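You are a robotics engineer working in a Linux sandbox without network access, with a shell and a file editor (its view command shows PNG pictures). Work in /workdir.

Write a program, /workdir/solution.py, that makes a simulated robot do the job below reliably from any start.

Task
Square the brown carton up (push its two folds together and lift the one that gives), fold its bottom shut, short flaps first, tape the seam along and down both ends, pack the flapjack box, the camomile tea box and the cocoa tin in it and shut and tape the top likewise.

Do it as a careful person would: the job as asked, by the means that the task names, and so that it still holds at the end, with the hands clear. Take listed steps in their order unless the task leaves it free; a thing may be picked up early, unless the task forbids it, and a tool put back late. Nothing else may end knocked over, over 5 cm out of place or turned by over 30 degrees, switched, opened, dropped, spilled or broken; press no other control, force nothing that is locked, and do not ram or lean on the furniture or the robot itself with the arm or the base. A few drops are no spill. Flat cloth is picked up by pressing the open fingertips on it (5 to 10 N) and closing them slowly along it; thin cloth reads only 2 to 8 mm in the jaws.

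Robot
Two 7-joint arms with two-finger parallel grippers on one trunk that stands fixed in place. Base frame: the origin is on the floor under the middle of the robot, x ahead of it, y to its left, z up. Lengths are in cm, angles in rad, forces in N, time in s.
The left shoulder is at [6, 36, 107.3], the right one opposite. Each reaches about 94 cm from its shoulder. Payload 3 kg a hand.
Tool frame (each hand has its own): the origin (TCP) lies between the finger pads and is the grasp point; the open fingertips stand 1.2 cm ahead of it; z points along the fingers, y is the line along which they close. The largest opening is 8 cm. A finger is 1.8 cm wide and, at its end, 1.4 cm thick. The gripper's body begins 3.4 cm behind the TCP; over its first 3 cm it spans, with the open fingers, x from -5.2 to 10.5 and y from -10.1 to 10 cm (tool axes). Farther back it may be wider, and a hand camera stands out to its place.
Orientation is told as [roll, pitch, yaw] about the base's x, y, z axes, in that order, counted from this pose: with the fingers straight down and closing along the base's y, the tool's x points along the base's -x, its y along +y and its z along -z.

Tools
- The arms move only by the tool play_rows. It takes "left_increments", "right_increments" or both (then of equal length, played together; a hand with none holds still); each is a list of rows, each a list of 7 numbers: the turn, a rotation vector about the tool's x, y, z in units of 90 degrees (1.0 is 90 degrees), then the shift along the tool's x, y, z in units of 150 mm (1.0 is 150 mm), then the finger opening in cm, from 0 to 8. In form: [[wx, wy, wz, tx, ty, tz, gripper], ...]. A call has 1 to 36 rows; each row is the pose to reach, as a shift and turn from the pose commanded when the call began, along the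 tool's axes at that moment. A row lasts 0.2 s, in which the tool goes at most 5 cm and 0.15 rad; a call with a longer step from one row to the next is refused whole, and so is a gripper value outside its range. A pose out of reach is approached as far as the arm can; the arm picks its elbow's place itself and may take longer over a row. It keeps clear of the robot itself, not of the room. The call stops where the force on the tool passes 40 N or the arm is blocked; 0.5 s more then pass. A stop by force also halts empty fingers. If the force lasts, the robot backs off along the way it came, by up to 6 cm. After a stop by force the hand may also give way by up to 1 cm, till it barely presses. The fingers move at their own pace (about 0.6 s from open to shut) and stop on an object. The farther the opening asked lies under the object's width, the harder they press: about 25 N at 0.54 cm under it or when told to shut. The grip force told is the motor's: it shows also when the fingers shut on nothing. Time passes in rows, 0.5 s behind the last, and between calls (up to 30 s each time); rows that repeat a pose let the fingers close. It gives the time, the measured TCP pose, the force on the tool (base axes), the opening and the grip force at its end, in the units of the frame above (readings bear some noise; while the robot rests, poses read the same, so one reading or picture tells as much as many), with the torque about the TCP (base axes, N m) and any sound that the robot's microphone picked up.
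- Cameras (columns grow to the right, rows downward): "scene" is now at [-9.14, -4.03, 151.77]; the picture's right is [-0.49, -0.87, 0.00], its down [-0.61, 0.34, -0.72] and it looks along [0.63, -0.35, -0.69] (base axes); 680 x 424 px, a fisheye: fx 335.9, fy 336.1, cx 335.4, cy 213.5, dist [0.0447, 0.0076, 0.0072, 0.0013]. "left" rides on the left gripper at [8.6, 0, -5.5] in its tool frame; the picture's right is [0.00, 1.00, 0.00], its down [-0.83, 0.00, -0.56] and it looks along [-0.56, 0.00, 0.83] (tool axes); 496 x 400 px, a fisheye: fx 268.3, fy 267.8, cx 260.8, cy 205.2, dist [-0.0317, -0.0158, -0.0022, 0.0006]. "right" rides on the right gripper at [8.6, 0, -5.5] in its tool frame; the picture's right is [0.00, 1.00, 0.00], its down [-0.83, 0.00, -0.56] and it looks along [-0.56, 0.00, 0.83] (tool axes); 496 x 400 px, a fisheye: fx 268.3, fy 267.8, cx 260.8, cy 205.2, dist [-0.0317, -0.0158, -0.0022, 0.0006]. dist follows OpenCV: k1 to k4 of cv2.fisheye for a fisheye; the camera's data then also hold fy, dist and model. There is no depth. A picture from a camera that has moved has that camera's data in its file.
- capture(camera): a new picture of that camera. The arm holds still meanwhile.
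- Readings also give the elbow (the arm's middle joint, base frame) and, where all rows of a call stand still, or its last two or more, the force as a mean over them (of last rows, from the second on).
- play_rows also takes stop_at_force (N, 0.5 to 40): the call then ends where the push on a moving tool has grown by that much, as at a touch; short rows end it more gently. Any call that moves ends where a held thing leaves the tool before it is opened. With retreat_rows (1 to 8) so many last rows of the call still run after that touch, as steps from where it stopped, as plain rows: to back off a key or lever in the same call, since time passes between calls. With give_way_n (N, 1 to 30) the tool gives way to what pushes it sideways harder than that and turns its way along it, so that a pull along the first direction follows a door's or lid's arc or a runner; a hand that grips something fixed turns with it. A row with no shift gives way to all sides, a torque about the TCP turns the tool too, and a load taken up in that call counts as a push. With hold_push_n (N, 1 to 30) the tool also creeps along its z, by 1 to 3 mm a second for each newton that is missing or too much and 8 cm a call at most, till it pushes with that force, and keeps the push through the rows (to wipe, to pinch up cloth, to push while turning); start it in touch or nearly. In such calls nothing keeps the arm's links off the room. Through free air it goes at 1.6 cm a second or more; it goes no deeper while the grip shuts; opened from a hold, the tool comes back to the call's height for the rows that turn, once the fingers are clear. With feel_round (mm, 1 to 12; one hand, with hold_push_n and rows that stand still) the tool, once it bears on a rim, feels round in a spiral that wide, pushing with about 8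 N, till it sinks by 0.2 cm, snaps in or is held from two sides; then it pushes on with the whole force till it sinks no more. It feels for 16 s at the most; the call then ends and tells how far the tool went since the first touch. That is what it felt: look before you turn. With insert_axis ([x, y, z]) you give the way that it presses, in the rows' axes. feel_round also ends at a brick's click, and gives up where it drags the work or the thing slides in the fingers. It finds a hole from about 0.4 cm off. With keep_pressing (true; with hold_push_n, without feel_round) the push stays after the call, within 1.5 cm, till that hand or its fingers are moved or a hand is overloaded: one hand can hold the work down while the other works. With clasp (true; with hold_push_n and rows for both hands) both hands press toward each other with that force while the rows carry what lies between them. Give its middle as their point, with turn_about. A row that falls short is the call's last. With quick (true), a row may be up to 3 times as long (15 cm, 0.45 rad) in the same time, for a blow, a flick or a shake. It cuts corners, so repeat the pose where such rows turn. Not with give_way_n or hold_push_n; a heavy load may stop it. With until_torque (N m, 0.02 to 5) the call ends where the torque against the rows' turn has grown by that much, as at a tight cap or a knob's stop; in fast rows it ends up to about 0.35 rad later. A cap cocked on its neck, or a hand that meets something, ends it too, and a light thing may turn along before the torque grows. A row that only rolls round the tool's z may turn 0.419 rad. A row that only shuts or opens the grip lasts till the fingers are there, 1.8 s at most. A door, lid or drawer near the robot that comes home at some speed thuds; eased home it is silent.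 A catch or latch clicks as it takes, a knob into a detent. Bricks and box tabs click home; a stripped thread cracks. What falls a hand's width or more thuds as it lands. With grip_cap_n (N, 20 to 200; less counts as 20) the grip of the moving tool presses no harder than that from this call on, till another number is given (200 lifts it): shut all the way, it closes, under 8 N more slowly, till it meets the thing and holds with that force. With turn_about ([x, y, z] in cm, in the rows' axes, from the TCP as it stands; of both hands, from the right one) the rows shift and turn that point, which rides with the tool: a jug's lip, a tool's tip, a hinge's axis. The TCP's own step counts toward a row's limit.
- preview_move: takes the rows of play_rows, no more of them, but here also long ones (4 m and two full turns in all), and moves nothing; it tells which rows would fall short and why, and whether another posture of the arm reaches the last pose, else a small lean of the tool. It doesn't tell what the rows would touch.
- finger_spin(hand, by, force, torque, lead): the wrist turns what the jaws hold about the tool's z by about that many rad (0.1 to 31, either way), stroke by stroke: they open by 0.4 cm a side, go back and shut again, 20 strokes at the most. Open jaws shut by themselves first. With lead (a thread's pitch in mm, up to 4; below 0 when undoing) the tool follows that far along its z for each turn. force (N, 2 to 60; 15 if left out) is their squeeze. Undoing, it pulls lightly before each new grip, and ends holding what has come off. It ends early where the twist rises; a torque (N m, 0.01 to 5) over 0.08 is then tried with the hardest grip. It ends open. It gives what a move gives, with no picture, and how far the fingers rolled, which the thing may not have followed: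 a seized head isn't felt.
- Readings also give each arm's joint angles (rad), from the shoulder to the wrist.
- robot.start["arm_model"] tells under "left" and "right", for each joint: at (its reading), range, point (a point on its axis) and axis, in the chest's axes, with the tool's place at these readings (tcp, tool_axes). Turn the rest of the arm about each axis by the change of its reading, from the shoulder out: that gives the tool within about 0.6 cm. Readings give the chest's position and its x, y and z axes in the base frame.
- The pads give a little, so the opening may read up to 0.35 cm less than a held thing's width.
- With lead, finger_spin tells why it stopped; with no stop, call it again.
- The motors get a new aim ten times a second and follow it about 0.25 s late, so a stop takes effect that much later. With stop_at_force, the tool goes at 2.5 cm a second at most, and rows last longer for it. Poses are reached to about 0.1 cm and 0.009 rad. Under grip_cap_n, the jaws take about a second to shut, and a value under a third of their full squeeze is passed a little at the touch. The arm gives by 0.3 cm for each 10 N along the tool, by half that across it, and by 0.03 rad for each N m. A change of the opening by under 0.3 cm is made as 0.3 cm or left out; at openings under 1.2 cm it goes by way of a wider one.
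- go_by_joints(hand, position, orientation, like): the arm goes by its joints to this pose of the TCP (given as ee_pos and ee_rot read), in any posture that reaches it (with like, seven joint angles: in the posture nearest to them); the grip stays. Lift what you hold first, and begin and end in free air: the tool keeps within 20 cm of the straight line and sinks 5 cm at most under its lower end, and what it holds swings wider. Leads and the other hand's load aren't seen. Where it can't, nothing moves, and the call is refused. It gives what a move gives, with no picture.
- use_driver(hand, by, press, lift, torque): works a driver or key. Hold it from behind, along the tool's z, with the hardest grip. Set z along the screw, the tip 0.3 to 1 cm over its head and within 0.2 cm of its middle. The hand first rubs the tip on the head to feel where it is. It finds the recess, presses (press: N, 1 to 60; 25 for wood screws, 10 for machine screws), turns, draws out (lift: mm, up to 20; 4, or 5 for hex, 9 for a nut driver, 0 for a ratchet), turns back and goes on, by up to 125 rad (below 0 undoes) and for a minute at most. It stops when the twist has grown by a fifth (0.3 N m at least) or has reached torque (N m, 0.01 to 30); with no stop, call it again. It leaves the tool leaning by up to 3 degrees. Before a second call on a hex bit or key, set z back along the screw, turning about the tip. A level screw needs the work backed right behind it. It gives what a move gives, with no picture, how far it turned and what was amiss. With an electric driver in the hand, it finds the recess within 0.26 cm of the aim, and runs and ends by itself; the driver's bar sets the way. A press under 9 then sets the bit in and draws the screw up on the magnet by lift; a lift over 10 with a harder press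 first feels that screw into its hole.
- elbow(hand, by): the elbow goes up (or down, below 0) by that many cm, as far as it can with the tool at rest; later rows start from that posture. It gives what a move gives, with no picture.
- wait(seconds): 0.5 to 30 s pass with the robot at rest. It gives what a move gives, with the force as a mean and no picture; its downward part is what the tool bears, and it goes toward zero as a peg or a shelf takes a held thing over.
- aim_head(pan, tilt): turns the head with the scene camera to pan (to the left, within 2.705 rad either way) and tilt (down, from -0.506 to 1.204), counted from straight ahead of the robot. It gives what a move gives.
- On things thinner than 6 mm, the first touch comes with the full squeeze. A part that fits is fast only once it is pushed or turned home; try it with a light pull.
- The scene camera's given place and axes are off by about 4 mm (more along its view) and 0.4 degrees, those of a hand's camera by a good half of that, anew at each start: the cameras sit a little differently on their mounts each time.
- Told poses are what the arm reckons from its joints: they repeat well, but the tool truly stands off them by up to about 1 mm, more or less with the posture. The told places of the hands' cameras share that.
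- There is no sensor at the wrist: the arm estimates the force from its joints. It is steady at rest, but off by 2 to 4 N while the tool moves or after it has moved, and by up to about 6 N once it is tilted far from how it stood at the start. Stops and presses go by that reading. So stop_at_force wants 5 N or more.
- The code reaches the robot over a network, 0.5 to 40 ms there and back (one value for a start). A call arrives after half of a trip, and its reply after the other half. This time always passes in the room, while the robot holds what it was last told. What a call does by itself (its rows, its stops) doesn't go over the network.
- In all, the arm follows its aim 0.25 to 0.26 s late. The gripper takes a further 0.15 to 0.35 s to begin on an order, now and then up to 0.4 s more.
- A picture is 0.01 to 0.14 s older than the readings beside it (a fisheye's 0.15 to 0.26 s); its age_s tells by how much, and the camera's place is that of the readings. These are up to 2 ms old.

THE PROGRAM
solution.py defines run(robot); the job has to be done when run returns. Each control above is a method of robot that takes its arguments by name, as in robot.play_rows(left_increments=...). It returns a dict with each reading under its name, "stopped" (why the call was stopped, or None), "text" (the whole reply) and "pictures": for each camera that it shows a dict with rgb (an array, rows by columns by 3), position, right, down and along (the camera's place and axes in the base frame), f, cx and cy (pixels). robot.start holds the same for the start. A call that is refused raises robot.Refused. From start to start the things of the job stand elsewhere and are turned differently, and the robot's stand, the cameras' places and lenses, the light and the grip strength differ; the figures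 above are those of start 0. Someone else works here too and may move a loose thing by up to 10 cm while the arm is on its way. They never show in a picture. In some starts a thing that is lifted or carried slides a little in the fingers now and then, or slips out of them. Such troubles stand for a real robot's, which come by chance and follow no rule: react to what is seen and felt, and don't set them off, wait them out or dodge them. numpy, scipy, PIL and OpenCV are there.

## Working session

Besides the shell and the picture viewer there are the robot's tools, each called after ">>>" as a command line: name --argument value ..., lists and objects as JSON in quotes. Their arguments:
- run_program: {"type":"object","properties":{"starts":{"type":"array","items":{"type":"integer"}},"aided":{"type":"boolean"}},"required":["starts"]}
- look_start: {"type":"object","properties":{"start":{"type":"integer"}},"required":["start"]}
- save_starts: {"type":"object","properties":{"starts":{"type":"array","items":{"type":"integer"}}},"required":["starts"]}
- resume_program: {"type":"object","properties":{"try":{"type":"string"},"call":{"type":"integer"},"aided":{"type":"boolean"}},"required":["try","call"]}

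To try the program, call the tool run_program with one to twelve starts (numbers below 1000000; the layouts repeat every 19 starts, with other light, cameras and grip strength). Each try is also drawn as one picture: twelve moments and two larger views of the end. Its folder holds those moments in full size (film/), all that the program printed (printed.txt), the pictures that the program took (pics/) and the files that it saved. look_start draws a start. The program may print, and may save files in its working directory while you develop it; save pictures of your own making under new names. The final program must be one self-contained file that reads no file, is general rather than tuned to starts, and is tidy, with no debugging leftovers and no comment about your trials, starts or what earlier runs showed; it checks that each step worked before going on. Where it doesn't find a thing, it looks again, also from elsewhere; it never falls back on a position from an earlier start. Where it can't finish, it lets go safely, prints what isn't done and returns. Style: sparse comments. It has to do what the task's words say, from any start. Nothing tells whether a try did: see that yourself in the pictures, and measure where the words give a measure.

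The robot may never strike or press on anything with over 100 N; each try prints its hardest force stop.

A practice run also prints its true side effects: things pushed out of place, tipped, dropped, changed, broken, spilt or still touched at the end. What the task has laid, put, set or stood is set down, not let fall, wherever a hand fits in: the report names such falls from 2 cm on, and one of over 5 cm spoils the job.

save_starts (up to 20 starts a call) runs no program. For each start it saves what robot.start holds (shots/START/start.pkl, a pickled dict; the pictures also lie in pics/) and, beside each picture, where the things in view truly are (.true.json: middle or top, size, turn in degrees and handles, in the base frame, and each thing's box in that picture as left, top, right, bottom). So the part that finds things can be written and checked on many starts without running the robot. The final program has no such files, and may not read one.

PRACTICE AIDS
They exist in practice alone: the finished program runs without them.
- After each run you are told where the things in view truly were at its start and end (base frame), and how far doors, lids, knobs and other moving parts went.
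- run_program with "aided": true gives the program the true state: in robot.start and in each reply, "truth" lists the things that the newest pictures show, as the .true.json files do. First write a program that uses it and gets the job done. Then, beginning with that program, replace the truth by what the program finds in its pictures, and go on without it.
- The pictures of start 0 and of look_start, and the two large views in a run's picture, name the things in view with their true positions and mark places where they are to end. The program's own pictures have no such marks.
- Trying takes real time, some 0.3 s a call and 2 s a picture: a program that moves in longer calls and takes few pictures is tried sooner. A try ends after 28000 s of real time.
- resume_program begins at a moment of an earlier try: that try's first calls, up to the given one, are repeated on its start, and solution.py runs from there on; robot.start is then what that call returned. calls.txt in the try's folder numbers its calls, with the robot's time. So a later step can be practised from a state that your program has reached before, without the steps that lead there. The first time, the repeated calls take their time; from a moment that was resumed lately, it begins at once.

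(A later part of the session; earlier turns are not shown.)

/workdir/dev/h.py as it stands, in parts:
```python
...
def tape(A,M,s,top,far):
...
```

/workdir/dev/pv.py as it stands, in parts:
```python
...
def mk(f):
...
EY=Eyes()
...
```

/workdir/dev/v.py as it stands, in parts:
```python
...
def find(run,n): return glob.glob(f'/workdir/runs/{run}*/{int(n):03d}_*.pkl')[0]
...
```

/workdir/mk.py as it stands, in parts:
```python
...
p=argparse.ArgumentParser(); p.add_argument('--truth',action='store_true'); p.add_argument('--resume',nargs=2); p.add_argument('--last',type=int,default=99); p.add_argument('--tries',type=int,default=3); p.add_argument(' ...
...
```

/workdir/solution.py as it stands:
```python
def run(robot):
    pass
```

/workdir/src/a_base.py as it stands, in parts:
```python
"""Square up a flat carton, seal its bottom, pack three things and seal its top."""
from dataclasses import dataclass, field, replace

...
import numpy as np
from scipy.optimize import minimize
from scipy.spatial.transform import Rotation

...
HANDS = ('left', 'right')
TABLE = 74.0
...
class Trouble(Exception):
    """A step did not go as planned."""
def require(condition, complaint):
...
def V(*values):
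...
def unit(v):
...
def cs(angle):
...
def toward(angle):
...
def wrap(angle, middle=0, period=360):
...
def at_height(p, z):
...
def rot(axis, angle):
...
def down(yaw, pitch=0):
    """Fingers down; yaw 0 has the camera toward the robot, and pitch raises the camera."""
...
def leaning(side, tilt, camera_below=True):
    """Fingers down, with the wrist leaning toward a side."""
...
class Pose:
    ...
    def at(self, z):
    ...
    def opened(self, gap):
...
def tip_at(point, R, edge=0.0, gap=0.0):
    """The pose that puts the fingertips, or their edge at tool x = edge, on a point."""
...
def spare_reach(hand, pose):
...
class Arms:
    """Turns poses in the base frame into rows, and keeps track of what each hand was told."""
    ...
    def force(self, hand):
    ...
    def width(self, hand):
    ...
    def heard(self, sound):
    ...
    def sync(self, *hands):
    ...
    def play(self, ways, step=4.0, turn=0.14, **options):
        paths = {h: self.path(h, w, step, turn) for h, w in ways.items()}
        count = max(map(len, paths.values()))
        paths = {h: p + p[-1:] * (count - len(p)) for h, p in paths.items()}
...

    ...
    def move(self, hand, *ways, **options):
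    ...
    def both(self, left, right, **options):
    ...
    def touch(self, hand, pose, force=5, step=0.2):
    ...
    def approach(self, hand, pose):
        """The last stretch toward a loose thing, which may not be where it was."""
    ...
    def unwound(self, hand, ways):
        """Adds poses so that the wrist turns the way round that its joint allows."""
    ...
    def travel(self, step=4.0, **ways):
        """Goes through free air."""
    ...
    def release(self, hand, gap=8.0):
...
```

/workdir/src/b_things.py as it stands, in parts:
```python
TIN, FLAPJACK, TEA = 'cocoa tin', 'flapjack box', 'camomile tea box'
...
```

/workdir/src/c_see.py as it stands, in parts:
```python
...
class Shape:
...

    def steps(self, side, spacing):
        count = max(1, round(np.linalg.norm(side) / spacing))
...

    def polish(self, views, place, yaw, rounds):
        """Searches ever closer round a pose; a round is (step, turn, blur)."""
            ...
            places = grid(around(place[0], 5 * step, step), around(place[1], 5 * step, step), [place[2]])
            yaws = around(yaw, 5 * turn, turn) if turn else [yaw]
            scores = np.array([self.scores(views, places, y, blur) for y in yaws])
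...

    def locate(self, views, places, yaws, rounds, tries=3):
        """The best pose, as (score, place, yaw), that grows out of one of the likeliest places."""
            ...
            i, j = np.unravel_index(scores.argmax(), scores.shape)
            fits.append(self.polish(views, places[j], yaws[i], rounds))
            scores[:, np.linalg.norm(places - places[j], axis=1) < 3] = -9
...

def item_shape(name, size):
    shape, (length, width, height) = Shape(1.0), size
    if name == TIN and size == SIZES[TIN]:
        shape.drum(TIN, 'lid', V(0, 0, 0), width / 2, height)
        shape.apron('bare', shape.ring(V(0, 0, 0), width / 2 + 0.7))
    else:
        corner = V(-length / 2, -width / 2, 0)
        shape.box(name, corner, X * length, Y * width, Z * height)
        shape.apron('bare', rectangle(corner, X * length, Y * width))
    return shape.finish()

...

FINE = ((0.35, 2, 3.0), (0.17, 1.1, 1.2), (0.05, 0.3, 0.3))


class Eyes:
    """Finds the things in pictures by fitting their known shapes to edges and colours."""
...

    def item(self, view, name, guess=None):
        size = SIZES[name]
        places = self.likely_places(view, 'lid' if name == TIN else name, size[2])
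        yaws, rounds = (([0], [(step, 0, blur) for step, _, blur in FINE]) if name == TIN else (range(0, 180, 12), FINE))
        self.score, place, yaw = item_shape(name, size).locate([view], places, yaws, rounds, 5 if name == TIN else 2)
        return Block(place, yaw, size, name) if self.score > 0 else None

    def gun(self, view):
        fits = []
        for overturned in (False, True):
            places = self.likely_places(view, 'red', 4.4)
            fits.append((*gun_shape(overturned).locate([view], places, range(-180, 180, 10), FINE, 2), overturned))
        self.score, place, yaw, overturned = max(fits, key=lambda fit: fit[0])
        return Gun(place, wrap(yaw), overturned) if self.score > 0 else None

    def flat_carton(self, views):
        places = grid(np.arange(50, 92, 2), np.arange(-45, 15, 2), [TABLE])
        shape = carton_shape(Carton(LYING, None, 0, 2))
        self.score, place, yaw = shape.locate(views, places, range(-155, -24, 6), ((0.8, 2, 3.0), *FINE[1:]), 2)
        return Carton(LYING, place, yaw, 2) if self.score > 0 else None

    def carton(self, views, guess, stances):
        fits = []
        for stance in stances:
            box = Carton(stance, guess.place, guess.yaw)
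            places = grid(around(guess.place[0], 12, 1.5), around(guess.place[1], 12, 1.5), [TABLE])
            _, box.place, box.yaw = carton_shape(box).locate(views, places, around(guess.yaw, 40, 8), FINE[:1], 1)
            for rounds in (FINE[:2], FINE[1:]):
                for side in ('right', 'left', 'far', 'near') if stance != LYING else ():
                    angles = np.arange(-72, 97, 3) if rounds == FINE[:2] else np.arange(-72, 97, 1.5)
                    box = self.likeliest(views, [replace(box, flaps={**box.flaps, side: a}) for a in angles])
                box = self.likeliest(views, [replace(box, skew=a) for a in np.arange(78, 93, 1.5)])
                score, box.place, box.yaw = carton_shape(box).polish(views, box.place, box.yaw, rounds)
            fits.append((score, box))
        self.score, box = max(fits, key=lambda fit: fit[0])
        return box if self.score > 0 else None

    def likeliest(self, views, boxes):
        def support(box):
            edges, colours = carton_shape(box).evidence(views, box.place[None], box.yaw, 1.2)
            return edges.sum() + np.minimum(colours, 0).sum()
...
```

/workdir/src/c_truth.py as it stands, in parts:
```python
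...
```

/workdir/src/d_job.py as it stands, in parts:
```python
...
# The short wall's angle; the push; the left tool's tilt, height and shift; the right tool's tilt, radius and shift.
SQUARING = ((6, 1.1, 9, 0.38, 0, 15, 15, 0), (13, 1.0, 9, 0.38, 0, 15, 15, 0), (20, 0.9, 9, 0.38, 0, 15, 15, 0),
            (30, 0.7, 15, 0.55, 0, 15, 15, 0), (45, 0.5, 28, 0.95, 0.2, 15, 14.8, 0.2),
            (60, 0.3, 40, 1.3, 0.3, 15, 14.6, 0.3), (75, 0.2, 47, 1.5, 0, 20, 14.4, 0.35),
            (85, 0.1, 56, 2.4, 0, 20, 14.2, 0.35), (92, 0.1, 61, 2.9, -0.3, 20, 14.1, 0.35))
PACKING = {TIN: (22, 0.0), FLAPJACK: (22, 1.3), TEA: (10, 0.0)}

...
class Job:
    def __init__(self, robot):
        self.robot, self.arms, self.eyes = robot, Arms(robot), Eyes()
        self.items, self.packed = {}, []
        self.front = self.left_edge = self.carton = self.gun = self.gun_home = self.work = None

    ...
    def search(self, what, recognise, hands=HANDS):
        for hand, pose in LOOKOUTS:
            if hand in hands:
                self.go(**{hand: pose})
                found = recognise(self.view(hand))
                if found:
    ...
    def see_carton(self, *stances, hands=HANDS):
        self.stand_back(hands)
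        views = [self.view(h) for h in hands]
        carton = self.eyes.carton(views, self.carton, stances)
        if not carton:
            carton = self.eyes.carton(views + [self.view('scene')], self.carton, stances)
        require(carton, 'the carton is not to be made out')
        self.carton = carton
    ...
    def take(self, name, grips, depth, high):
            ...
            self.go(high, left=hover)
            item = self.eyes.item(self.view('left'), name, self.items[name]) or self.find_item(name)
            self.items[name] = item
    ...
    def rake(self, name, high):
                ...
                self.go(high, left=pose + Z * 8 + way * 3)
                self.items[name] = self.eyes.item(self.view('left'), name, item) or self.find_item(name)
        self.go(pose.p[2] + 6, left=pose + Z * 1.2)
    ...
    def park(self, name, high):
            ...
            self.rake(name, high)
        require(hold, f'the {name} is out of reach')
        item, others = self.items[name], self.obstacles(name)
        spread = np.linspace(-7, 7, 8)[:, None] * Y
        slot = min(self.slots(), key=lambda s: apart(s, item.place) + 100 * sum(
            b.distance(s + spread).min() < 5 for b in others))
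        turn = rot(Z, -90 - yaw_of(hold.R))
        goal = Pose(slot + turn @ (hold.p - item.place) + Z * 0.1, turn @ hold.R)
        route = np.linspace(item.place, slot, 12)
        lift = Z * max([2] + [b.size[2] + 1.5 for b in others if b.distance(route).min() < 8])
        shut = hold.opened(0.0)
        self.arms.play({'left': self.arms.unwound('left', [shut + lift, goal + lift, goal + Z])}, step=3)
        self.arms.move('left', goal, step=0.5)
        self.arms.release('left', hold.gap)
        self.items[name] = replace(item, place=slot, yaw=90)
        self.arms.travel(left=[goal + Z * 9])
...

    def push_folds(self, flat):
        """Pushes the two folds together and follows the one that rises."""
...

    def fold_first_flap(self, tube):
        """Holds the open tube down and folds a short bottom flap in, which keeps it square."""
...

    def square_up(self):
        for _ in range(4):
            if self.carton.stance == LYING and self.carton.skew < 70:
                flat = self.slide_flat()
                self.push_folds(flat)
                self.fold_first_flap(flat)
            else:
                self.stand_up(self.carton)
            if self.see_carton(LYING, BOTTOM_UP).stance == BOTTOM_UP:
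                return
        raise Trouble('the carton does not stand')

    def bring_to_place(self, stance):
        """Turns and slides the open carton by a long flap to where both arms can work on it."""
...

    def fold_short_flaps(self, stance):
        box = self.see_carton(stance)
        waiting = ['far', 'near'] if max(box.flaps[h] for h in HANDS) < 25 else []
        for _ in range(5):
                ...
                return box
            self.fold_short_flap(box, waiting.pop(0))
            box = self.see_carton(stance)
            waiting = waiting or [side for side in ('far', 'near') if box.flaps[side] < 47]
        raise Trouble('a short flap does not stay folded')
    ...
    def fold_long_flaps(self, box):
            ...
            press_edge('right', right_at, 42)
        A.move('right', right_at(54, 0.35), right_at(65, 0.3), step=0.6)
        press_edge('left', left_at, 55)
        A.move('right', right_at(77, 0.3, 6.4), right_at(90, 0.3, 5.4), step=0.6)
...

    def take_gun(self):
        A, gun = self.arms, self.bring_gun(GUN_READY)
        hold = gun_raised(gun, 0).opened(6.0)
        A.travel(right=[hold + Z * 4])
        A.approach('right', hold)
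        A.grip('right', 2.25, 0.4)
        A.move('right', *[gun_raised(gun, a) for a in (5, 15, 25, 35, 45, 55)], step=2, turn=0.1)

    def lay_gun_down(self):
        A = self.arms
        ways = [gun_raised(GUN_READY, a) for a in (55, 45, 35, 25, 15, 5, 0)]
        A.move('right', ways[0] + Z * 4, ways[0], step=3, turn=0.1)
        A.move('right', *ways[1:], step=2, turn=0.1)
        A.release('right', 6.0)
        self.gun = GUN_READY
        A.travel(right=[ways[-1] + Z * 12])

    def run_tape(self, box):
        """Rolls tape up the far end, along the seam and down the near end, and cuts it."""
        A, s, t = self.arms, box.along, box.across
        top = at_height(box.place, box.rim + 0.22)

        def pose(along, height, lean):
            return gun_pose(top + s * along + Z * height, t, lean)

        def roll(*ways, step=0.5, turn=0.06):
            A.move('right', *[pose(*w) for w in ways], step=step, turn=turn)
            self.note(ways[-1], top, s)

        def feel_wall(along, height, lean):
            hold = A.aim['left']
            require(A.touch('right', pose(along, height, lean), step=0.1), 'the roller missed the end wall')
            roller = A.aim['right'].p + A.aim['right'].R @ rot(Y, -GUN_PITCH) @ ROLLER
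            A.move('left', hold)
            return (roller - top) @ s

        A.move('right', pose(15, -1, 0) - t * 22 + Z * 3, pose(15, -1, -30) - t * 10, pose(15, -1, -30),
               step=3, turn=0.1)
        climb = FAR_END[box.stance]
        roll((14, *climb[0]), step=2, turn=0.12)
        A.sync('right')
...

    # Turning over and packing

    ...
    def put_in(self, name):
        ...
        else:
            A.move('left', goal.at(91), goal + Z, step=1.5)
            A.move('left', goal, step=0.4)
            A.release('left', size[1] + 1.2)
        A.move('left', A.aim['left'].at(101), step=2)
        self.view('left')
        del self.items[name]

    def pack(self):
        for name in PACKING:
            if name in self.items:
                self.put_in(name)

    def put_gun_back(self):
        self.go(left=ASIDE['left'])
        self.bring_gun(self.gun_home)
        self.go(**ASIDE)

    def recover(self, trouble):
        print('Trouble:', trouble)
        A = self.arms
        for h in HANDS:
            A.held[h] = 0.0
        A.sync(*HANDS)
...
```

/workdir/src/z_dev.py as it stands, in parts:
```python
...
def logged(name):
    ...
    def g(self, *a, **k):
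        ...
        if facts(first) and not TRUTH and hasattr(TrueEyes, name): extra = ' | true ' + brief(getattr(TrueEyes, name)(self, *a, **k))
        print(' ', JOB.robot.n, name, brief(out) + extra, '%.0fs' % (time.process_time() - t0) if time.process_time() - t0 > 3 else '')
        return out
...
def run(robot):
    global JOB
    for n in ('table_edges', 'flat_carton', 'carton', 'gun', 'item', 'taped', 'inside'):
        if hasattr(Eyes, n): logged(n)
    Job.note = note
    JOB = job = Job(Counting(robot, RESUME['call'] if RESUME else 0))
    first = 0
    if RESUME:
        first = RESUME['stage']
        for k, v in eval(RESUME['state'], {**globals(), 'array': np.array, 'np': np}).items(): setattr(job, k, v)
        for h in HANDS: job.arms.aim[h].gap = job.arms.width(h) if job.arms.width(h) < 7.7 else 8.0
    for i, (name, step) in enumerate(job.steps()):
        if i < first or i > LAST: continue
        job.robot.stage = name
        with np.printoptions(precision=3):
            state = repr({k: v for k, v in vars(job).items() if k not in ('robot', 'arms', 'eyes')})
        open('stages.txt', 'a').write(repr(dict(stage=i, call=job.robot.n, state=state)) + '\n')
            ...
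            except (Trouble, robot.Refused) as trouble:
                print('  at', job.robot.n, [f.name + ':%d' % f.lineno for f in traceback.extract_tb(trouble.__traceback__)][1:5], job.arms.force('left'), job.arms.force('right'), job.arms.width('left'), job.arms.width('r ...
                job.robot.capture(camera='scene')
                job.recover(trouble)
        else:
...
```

```bash
cd /workdir
python - <<'E'
s=open('src/c_see.py').read()
a=s.index("    def item(self, view")
b=s.index("    def likeliest(")
s=s[:a]+'''    def item(self, view, name, guess=None):
        size = SIZES[name]
        places = self.likely_places(view, 'lid' if name == TIN else name, size[2])
        yaws = [0] if name == TIN else range(0, 180, 12)
        self.score, place, yaw = item_shape(name, size).locate([view], places, yaws, 6 if name == TIN else 3)
        return Block(place, yaw, size, name) if self.score > 0.48 else None

    def packed(self, view, name, carton):
        """The item's pose if it lies in the carton."""
        size, fits = SIZES[name], []
        shape = item_shape(name, size, False)
        for floor in (0.5, 4.7) if name == TEA else (0.5,):
            places = carton.place + grid(around(0, 9, 1), around(0, 5, 1), [floor]) @ rot(Z, carton.yaw).T
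            fits.append(shape.locate([view], places, [0] if name == TIN else range(0, 180, 12), 3))
        self.score, place, yaw = max(fits, key=lambda fit: fit[0])
        return Block(place, yaw, size, name) if self.score > 0.4 else None

    def gun(self, view):
        places = self.likely_places(view, 'red', 4.4)
        fits = [(*gun_shape(overturned).locate([view], places, range(-180, 180, 10), 2), overturned)
                for overturned in (False, True)]
        self.score, place, yaw, overturned = max(fits, key=lambda fit: fit[0])
        return Gun(place, wrap(yaw), overturned) if self.score > 0.55 else None

    def flat_carton(self, views):
        places = grid(np.arange(50, 92, 1.5), np.arange(-45, 15, 1.5), [TABLE])
        self.score, place, yaw = carton_shape(Carton(LYING, None, 0, 2)).locate(views, places, range(-160, -19, 6), 2)
        return Carton(LYING, place, yaw, 2) if self.score > 1.1 else None

    def carton(self, views, guess, stances):
        places = grid(around(guess.place[0], 12, 1.5), around(guess.place[1], 12, 1.5), [TABLE])
        fits = []
        for stance in stances:
            starts = []
            for skew in (2, 25, 45, 65, 87) if stance == LYING else (87,):
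                shape = carton_shape(Carton(stance, None, 0, skew))
                score, place, yaw = shape.locate(views, places, around(guess.yaw, 42, 7), 1, FINE[:1])
                starts.append((score, Carton(stance, place, yaw, skew)))
            fits.append(self.refine(views, max(starts, key=lambda fit: fit[0])[1]))
        self.score, box = max(fits, key=lambda fit: fit[0])
        return box if self.score > 0.85 else None

    def refine(self, views, box):
        """Fits the flaps, the skew and the pose in turn."""
        for step, rounds in ((3, FINE[:2]), (1.5, FINE[1:])):
            for side in ('right', 'left', 'far', 'near') if box.stance != LYING else ():
                angles = np.arange(-72, 94, step)
                box = self.likeliest(views, [replace(box, flaps={**box.flaps, side: a}) for a in angles])
            box = self.likeliest(views, [replace(box, skew=a) for a in around(box.skew, 4 * step, step / 2) if a > 0])
            score, box.place, box.yaw = carton_shape(box).polish(views, box.place, box.yaw, rounds)
        return score, box

    def untaped(self, views, carton):
        """How many cm of the seam and of its two ends show no tape."""
        s, t, top = carton.along, carton.across, at_height(carton.place, carton.rim + BOARD)
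        spots = [(top + s * k, Z) for k in range(-10, 11)]
        spots += [(top + s * end * 11.35 - Z * k, s * end) for end in (1, -1) for k in (1.5, 2.5, 3.5)]
        bare = 0
        for spot, normal in spots:
            view = max(views, key=lambda v: unit(v.position - spot) @ normal)
            tint = view.sample(view.red - view.blue, spot + V(-5, -1, 1, 5)[:, None] * t)[0]
            bare += tint[1:3].min() - tint[::3].mean() < 0.15
        return bare

'''+s[b:]
s=s.replace('''    def locate(self, views, places, yaws, rounds, tries=3):''','''    def locate(self, views, places, yaws, tries, rounds=FINE):''')
s=s.replace('''            fits.append(self.polish(views, places[j], yaws[i], rounds))''','''            fits.append(self.polish(views, places[j], yaws[i], rounds, len(yaws) > 1))''')
s=s.replace("def polish(self, views, place, yaw, rounds):","def polish(self, views, place, yaw, rounds, turning=True):").replace("if turn else [yaw]","if turning else [yaw]")
s=s.replace("FINE = ((0.35, 2, 3.0), (0.17, 1.1, 1.2), (0.05, 0.3, 0.3))\n\n\n","")
s="FINE = ((0.35, 2, 3.0), (0.17, 1.1, 1.2), (0.05, 0.3, 0.3))\n\n\n"+s
s=s.replace('''def item_shape(name, size):
    shape, (length, width, height) = Shape(1.0), size
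    if name == TIN and size == SIZES[TIN]:
        shape.drum(TIN, 'lid', V(0, 0, 0), width / 2, height)
        shape.apron('bare', shape.ring(V(0, 0, 0), width / 2 + 0.7))
    else:
        corner = V(-length / 2, -width / 2, 0)
        shape.box(name, corner, X * length, Y * width, Z * height)
        shape.apron('bare', rectangle(corner, X * length, Y * width))
''','''def item_shape(name, size, on_table=True):
    shape, (length, width, height) = Shape(1.0), size
    if name == TIN and size == SIZES[TIN]:
        shape.drum(TIN, 'lid', V(0, 0, 0), width / 2, height)
        outline = shape.ring(V(0, 0, 0), width / 2 + 0.7)
    else:
        outline = rectangle(V(-length / 2, -width / 2, 0), X * length, Y * width)
        shape.box(name, outline[0], X * length, Y * width, Z * height)
    if on_table:
        shape.apron('bare', outline)
''')
open('src/c_see.py','w').write(s)

s=open('src/d_job.py').read()
s=s.replace("""        self.items, self.packed = {}, []
""","""        self.items, self.lookouts, self.unload = {}, list(LOOKOUTS), None
""")
s=s.replace("""        for hand, pose in LOOKOUTS:
            if hand in hands:
                self.go(**{hand: pose})
""","""        for hand, pose in self.lookouts:
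            if hand in hands:
                self.go(**{hand: pose})
""")
# parking with an unload action
s=s.replace("""        require(hold, f'the {name} is out of reach')
        item, others = self.items[name], self.obstacles(name)
""","""        require(hold, f'the {name} is out of reach')
        self.set_aside(name, hold)

    def set_down(self, goal, gap):
        \"\"\"Lowers what the left hand holds till it rests, and lets go.\"\"\"
        require(self.arms.touch('left', goal - Z * 1.2, 6), 'nothing bears the load')
        self.arms.release('left', gap)

    def set_aside(self, name, hold):
        item, others = self.items[name], self.obstacles(name)
""")
s=s.replace("""        self.arms.play({'left': self.arms.unwound('left', [shut + lift, goal + lift, goal + Z])}, step=3)
        self.arms.move('left', goal, step=0.5)
        self.arms.release('left', hold.gap)
""","""        self.arms.play({'left': self.arms.unwound('left', [shut + lift, goal + lift, goal + Z])}, step=3)
        self.set_down(goal, hold.gap)
""")
a=s.index("    def square_up(self):"); b=s.index("    def bring_to_place")
s=s[:a]+'''    def square_up(self):
        for _ in range(6):
            tube = self.slide_flat() if self.carton.skew < 8 else self.see_carton(LYING, BOTTOM_UP)
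            if tube.stance == BOTTOM_UP:
                return
            if tube.skew > 72:
                self.stand_up(tube)
            else:
                self.push_folds(tube)
                self.fold_first_flap(tube)
        raise Trouble('the carton does not stand')

'''+s[b:]
a=s.index("    def push_folds(self"); b=s.index("    def fold_first_flap")
s=s[:a]+'''    def push_folds(self, tube):
        """Pushes the two folds together and follows the one that rises."""
        A, c, a = self.arms, tube.place, tube.along
        left_fold, hinge = c - a * HALF_LENGTH, c + a * HALF_LENGTH + Z * BOARD

        def squeezing(angle, slack=0.0):
            push, tilt, height, shift, right_tilt, radius, right_shift = (
                np.interp(angle, SQUARING[:, 0], column) for column in SQUARING.T[1:])
            co, si = cs(angle)
            return (tip_at(left_fold + a * (push + shift - slack) + Z * height, leaning(-a, tilt, False), 0.9, 4.0),
                    tip_at(hinge + a * (radius * co + right_shift - push + slack) + Z * radius * si,
                           leaning(a, right_tilt, False), 0.9, 4.0))

        first = tube.skew if tube.skew > 8 else 2
        left, right = squeezing(first, 2.2)
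        self.go(94, left=left + Z * 2, right=right + Z * 2)
        A.both([left], [right], step=0.5)
        self.carton = replace(tube, skew=30)
        A.both(*zip(squeezing(first)), step=0.3)
        require(A.force('left') @ a - A.force('right') @ a < -8 or first > 8, 'the fingers missed the folds')
        for angle in SQUARING[SQUARING[:, 0] > first, 0]:
            A.both(*zip(squeezing(angle)), step=1.0, turn=0.06)
        A.move('left', A.aim['left'] - a * 3 + Z * 5)

'''+s[b:]
s=s.replace("""SQUARING = ((6, 1.1, 9, 0.38, 0, 15, 15, 0), (13, 1.0, 9, 0.38, 0, 15, 15, 0), (20, 0.9, 9, 0.38, 0, 15, 15, 0),
            (30, 0.7, 15, 0.55, 0, 15, 15, 0), (45, 0.5, 28, 0.95, 0.2, 15, 14.8, 0.2),
            (60, 0.3, 40, 1.3, 0.3, 15, 14.6, 0.3), (75, 0.2, 47, 1.5, 0, 20, 14.4, 0.35),
            (85, 0.1, 56, 2.4, 0, 20, 14.2, 0.35), (92, 0.1, 61, 2.9, -0.3, 20, 14.1, 0.35))
""","""SQUARING = V((6, 1.1, 9, 0.38, 0, 15, 15, 0), (13, 1.0, 9, 0.38, 0, 15, 15, 0), (20, 0.9, 9, 0.38, 0, 15, 15, 0),
             (30, 0.7, 15, 0.55, 0, 15, 15, 0), (45, 0.5, 28, 0.95, 0.2, 15, 14.8, 0.2),
             (60, 0.3, 40, 1.3, 0.3, 15, 14.6, 0.3), (75, 0.2, 47, 1.5, 0, 20, 14.4, 0.35),
             (85, 0.1, 56, 2.4, 0, 20, 14.2, 0.35), (92, 0.1, 61, 2.9, -0.3, 20, 14.1, 0.35))
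""")
s=s.replace("""        A.move('right', right_at(54, 0.35), right_at(65, 0.3), step=0.6)
""","""        A.move('right', *[right_at(max(a, box.flaps['right']), 0.3) for a in (54, 65)], step=0.6)
""")
a=s.index("    def take_gun(self):"); b=s.index("    # Turning over and packing")
s=s[:a]+'''    def take_gun(self):
        A, gun = self.arms, self.bring_gun(GUN_READY)
        hold = gun_raised(gun, 0).opened(6.0)
        A.travel(right=[hold + Z * 4])
        A.approach('right', hold)
        A.grip('right', 2.25, 0.4)
        self.unload = self.lay_gun_down
        A.move('right', *[gun_raised(gun, a) for a in (5, 15, 25, 35, 45, 55)], step=2, turn=0.1)

    def roller(self):
        hand = self.arms.aim['right']
        return hand.p + hand.R @ rot(Y, -GUN_PITCH) @ ROLLER

    def lay_gun_down(self):
        """Takes the gun away over the carton, so that it stays above the table, and lays it down nose first."""
        A, box = self.arms, self.carton
        s, t = box.along, box.across
        ways = [gun_raised(GUN_READY, a) for a in (55, 45, 35, 25, 15, 5, 0)]
        if (self.roller() - box.place) @ t > -12:
            clear = A.aim['right'] + s * np.clip((self.roller() - box.place) @ s, -2, 2)
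            above = gun_pose(at_height(self.roller(), box.rim + 3.5), t, 0)
            beside = gun_pose(at_height(box.place + s * 4 - t * 15, box.rim + 3.5), t, 0)
            A.move('right', clear, clear + Z * max(0, box.rim + 3.5 - self.roller()[2]), above, beside, step=3)
        A.move('right', ways[0] + Z * 2, ways[0], step=3, turn=0.1)
        A.move('right', *ways[1:], step=2, turn=0.1)
        A.release('right', 6.0)
        self.gun = GUN_READY
        A.travel(right=[ways[-1] + Z * 12])

    def fetch_gun(self, stance):
        """Brings the gun to the far end while the left hand goes on holding the seam."""
        A, hold = self.arms, self.arms.aim['left']
        for _ in range(6):
            box = self.see_carton(stance, hands=['right'])
            require(min(box.flaps[h] for h in HANDS) > 75, 'the long flaps are not shut')
            try:
                self.take_gun()
                s, t = box.along, box.across
                end = at_height(box.place + s * 15, box.rim - 0.8)
                A.move('right', gun_pose(at_height(end - t * 22, TABLE + 9), t, 0), gun_pose(end - t * 10, t, -30),
                       gun_pose(end, t, -30), step=3, turn=0.1)
                return box
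            except Trouble as trouble:
                self.recover(trouble, ['right'])
                A.move('left', hold)
        raise Trouble('the tape gun cannot be held')

    def run_tape(self, box):
        """Rolls tape up the far end, along the seam and down the near end, and cuts it."""
        A, s, t = self.arms, box.along, box.across
        top = at_height(box.place, box.rim + 0.22)

        def pose(along, height, lean):
            return gun_pose(top + s * along + Z * height, t, lean)

        def roll(*ways, step=0.5, turn=0.06):
            A.move('right', *[pose(*w) for w in ways], step=step, turn=turn)
            self.note(ways[-1], top, s)

        def feel(*way):
            hold = A.aim['left']
            require(A.touch('right', pose(*way), step=0.1), 'the roller missed the carton')
            A.move('left', hold)
            return (self.roller() - top) @ s, (self.roller() - top) @ Z

        climb = FAR_END[box.stance]
        roll((14, *climb[0]), step=2, turn=0.12)
        A.sync('right')
        wall = feel(10.8, *climb[0])[0]
        for height, lean in climb:
            roll((wall - 0.35, height, lean))
        roll(*[(wall - 1.2 + 0.95 * cs(a)[0], 1.05 * cs(a)[1], lean) for a, lean in ((30, -58), (60, -28), (90, 0))])
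        roll((wall - 1.8, 2.0, 2))
        level = feel(wall - 1.8, -0.6, 2)[1] - 0.35
        roll((wall - 1.8, level, 2), (3, level, 2))

        # The tape holds the flaps now, so the left hand makes way and holds the carton by its edge.
        edges = [tip_at(top + t * 6.3 - s * swing / 10, leaning(toward(box.yaw + 90 + swing), 48), 0.9, 4.0)
                 for swing in (0, 8, 16, 24)]
        edge = next((e for e in edges if spare_reach('left', e) > 5), edges[-1])
        A.move('left', A.aim['left'] + Z * 3, A.aim['left'] + Z * 6 - s * 3 + t * 6, step=1)
        A.travel(left=[edge + Z * 5 + t * 3 - s * 3, edge + Z * 0.6])
        A.move('left', edge - Z * 0.7, step=0.3)
        roll((-4, level, 2), step=0.8)
        roll((-10.5, level, 2), step=0.8)
        roll((-12.3, level + 0.15, 2))
        roll((-13.5, level + 0.15, 20), (-13.9, -0.3, 82), step=1, turn=0.12)
        wall = feel(-10.8, -0.3, 82)[0] + 0.35
        roll((wall, -0.3, 82), (wall, -4.8, 82))
        for lean in (60, 45, 38, 32, 26):
            roll((wall, -4.8, lean))
            if A.heard('snap'):
                break
        roll((wall - 2, -4.8, 36), step=1, turn=0.12)
        A.both([edge + Z * 8 + t * 3 - s * 3], [pose(wall - 2, 3, 10)], step=2)

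    def note(self, *_):
        pass

    def hold_shut(self, box):
        if min(box.flaps[h] for h in HANDS) < 80:
            return self.fold_long_flaps(self.fold_short_flaps(box))
        self.go(box.rim + 13, left=self.seam_hold(box, -1.5))
        self.arms.move('left', self.seam_hold(box, 1.15), step=0.3)

    def seal(self, stance):
        for _ in range(4):
            box = self.see_carton(stance)
            if min(box.flaps[h] for h in HANDS) > 80 and not self.eyes.untaped(self.views, box):
                return
            self.hold_shut(box)
            self.run_tape(self.fetch_gun(stance))
            self.lay_gun_down()
        raise Trouble('the tape does not hold')

'''+s[b:]
s=s.replace("""        views = [self.view(h) for h in hands]
        carton = self.eyes.carton(views, self.carton, stances)
        if not carton:
            carton = self.eyes.carton(views + [self.view('scene')], self.carton, stances)
""","""        self.views = [self.view(h) for h in hands]
        carton = self.eyes.carton(self.views, self.carton, stances)
""")
s=s.replace("""    def fold_short_flaps(self, stance):
        box = self.see_carton(stance)
""","""    def fold_short_flaps(self, box):
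""").replace("""            self.fold_short_flap(box, waiting.pop(0))
            box = self.see_carton(stance)
""","""            self.fold_short_flap(box, waiting.pop(0))
            box = self.see_carton(box.stance)
""")
s=s.replace("""            A.move('left', goal.at(91), goal + Z, step=1.5)
            A.move('left', goal, step=0.4)
            A.release('left', size[1] + 1.2)
        A.move('left', A.aim['left'].at(101), step=2)
        self.view('left')
        del self.items[name]
""","""            A.move('left', goal.at(91), goal + Z * 1.5, step=1.5)
            self.set_down(goal, size[1] + 1.2)
        A.move('left', A.aim['left'].at(101), step=2)

    def look_inside(self, name):
        box = self.carton
        self.go(102, left=Pose(at_height(box.place + box.across * 1.3, 102), down(box.yaw - 90, 10), 8.0))
        return self.eyes.packed(self.view('left'), name, box)
""")
s=s.replace("""        for name in PACKING:
            if name in self.items:
                self.put_in(name)
""","""        for name in PACKING:
            for _ in range(5):
                if name not in self.items:
                    break
                try:
                    self.put_in(name)
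                except Trouble as trouble:
                    self.recover(trouble)
                if self.look_inside(name):
                    del self.items[name]
                else:
                    self.find_item(name)
            require(name not in self.items, f'the {name} is not in the carton')
""")
a=s.index("    def recover(self"); b=s.index("    def steps(self")
s=s[:a]+'''    def recover(self, trouble, hands=HANDS):
        """Puts down what is held, opens the hands and backs them off."""
        print('Trouble:', trouble)
        A = self.arms
        A.sync(*hands)

        def lower():
            for h in hands:
                if A.held[h]:
                    A.touch(h, A.aim[h].at(TABLE + 1.5), 6, 0.5)

        def let_go():
            A.held.update(dict.fromkeys(hands, 0.0))
            A.play({h: [A.aim[h].opened(min(8.0, A.width(h) + 1.5))] for h in hands})

        def back_off():
            A.play({h: [A.aim[h] - A.aim[h].R[:, 2] * 2 + Z * 3] for h in hands if A.aim[h].p[2] < 104}, step=1.5)

        for action in (self.unload, lower, let_go, back_off):
            if action and (action is not self.unload or any(A.held[h] for h in hands)):
                with suppress(Trouble, self.robot.Refused):
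                    action()
        self.unload = None

'''+s[b:]
s=s.replace("""        self.gun = GUN_READY
        A.travel(right=[ways[-1] + Z * 12])""","""        self.gun, self.unload = GUN_READY, None
        A.travel(right=[ways[-1] + Z * 12])""")
open('src/d_job.py','w').write(s)
s=open('src/a_base.py').read()
s=s.replace("from dataclasses","from contextlib import suppress\nfrom dataclasses").replace("from scipy.optimize import minimize\n","")
s=s.replace("count = max(map(len, paths.values()))","count = max(map(len, paths.values()), default=0)")
open('src/a_base.py','w').write(s)
s=open('src/z_dev.py').read()
s=s.replace("'taped', 'inside')","'untaped', 'packed')").replace("if k not in ('robot', 'arms', 'eyes')","if k not in ('robot', 'arms', 'eyes', 'views', 'lookouts', 'unload')")
s=s.replace("print(' ', JOB.robot.n, name, brief(out) + extra,","print(' ', JOB.robot.n, name, '%.2f' % getattr(self, 'score', 0), brief(out) if out is None or not isinstance(out, (int, np.integer)) else out, extra,")
s=s.replace("""                print('  at', job.robot.n, [f.name + ':%d' % f.lineno for f in traceback.extract_tb(trouble.__traceback__)][1:5], job.arms.force('left'), job.arms.force('right'), job.arms.width('left'), job.arms.width('right'))
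                job.robot.capture(camera='scene')
""","")
s=s.replace("""    Job.note = note
""","""    Job.note = note
    recover = Job.recover
    def rec(job, trouble, *a):
        print('  at', job.robot.n, [f.name + ':%d' % f.lineno for f in traceback.extract_tb(trouble.__traceback__)][:6], job.arms.force('left'), job.arms.force('right'), job.arms.width('left'), job.arms.width('right'), job.arms.aim['left'].p, job.arms.aim['right'].p)
        job.robot.capture(camera='scene'); recover(job, trouble, *a)
    Job.recover = rec
    grip = Arms.grip
    def gr(A, hand, *a, **k):
        try: grip(A, hand, *a, **k)
        finally: print('    grip', hand, A.width(hand), A.reply[hand + '_grip_force'])
    Arms.grip = gr
""")
open('src/z_dev.py','w').write(s)
E
cat > /tmp/t.py <<'E'
exec(open('/workdir/dev/pv.py').read())
for run,ns in (('058_start5',(220,235,250)),):
    box=Carton(UPRIGHT,V(62.1,-3.2,74),-28)
    for n in ns:
        v=mk(find(run,n)); print(n,[(brief(EY.packed(v,k,box)),round(float(EY.score),2)) for k in SIZES])
for run,n,st in (('058_start5',181,BOTTOM_UP),('058_start5',342,UPRIGHT),('057',373,UPRIGHT)):
    vs=[mk(find(run,n)),mk(find(run,n+1))]; b=EY.carton(vs,Carton(st,V(62,-3,74),-28),[st]); print(brief(b),EY.untaped(vs,b))
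vs=[mk(find('058_start5',299))];  b=EY.carton(vs,Carton(st,V(62,-3,74),-28),[st]); print(EY.untaped(vs,b))
t0=time.time(); vs=[mk(find('058_start5',63)),mk(find('058_start5',64))];  b=EY.carton(vs,Carton(LYING,V(66,-10,74),-94),[LYING,BOTTOM_UP]); print(brief(b),time.time()-t0)
E
python /tmp/t.py; python mk.py --tries 3
```

```text
220 [('coco (57.0,1.6) 0 h5.6', 0.49), ('None', -0.54), ('None', -0.5)]
235 [('coco (56.1,1.7) 0 h5.6', 0.43), ('flap (62.6,-3.0) 62 h4.2', 0.83), ('None', 0.38)]
250 [('None', 0.22), ('flap (61.5,-3.7) 62 h4.2', 0.86), ('camo (62.2,-3.1) 62 h4.8', 1.02)]
bottom up (64.3,-3.1) -35.9 sk88 r93 l93 f90 n90 0
upright (62.4,-2.8) -30.3 sk88 r93 l93 f90 n90 0
upright (62.2,-3.0) -30.0 sk87 r93 l93 f90 n90 1
27
lying (67.5,-8.4) -86.2 sk86  4.5073401927948
```

```bash
cd /workdir && python - <<'E'
s=open('src/c_see.py').read()
a=s.index("    def item(self, view"); b=s.index("    def gun(self")
s=s[:a]+'''    def fit_item(self, view, name, places, ground):
        size = SIZES[name]
        yaws = [0] if name == TIN else range(0, 180, 12)
        self.score, place, yaw = item_shape(name, size, ground).locate([view], places, yaws, 6 if name == TIN else 3)
        if self.score > 0.48:
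            lid = place + grid(around(0, size[0] / 2, 0.3), around(0, size[1] / 2, 0.3), [size[2]]) @ rot(Z, yaw).T
            if name == TIN or (view.sample(view.colours[name], lid) > 0.6).mean() > 0.08:
                return Block(place, yaw, size, name)
        return None

    def item(self, view, name):
        return self.fit_item(view, name, self.likely_places(view, 'lid' if name == TIN else name, 5), 'bare')

    def packed(self, view, name, carton):
        """The item's pose if it lies in the carton."""
        for floor in (4.7, 0.5) if name == TEA else (0.5,):
            places = carton.place + grid(around(0, 9, 1), around(0, 5, 1), [floor]) @ rot(Z, carton.yaw).T
            item = self.fit_item(view, name, places, 'board')
            if item:
                return item
        return None

'''+s[b:]
s=s.replace("def item_shape(name, size, on_table=True):","def item_shape(name, size, ground):").replace("""    if on_table:
        shape.apron('bare', outline)
""","""    shape.apron(ground, outline)
""")
open('src/c_see.py','w').write(s)
s=open('src/d_job.py').read()
s=s.replace("self.eyes.item(self.view('left'), name, self.items[name])","self.eyes.item(self.view('left'), name)").replace("self.eyes.item(self.view('left'), name, item)","self.eyes.item(self.view('left'), name)")
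open('src/d_job.py','w').write(s)
E
cat >> /tmp/t.py <<'E'
vs=[mk(find('057',373)),mk(find('057',374))]; carton=EY.carton(vs,Carton(UPRIGHT,V(62,-3,74),-28),[UPRIGHT])
s, t, top = carton.along, carton.across, at_height(carton.place, carton.rim + BOARD)
spots = [(top + s * k, Z) for k in range(-10, 11)]+[(top + s * end * 11.35 - Z * k, s * end) for end in (1, -1) for k in (1.5, 2.5, 3.5)]
o=[]
for spot, normal in spots:
    view = max(vs, key=lambda v: unit(v.position - spot) @ normal)
    tint = view.sample(view.red - view.blue, spot + V(-5, -1, 1, 5)[:, None] * t)[0]; o.append('%.2f'%(tint[1:3].min() - tint[::3].mean()))
print(*o)
E
python /tmp/t.py; python mk.py --tries 3
```

```text
220 [('coco (57.0,1.6) 0 h5.6', 0.58), ('None', -0.3), ('None', -0.21)]
235 [('coco (56.2,1.7) 0 h5.6', 0.54), ('flap (62.6,-3.0) 62 h4.2', 1.04), ('None', 0.61)]
250 [('None', 0.36), ('None', 0.84), ('camo (62.5,-3.0) 62 h4.8', 1.08)]
bottom up (64.3,-3.1) -35.9 sk88 r93 l93 f90 n90 0
upright (62.4,-2.8) -30.3 sk88 r93 l93 f90 n90 0
upright (62.2,-3.0) -30.0 sk87 r93 l93 f90 n90 1
27
lying (67.5,-8.4) -86.2 sk86  4.301593065261841
0.41 0.45 0.49 0.51 0.56 0.59 0.60 0.59 0.59 0.59 0.29 0.35 0.44 0.57 0.63 0.64 0.66 0.68 0.68 0.69 0.67 0.26 0.15 0.14 0.35 0.33 0.31
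```

```bash
cd /workdir && ls && wc -l src/*
```

```text
dev
mk.py
pics
runs
shots
solution.py
src
start0
  251 src/a_base.py
   78 src/b_things.py
  343 src/c_see.py
    9 src/c_truth.py
  771 src/d_job.py
  151 src/z_dev.py
 1603 total
```

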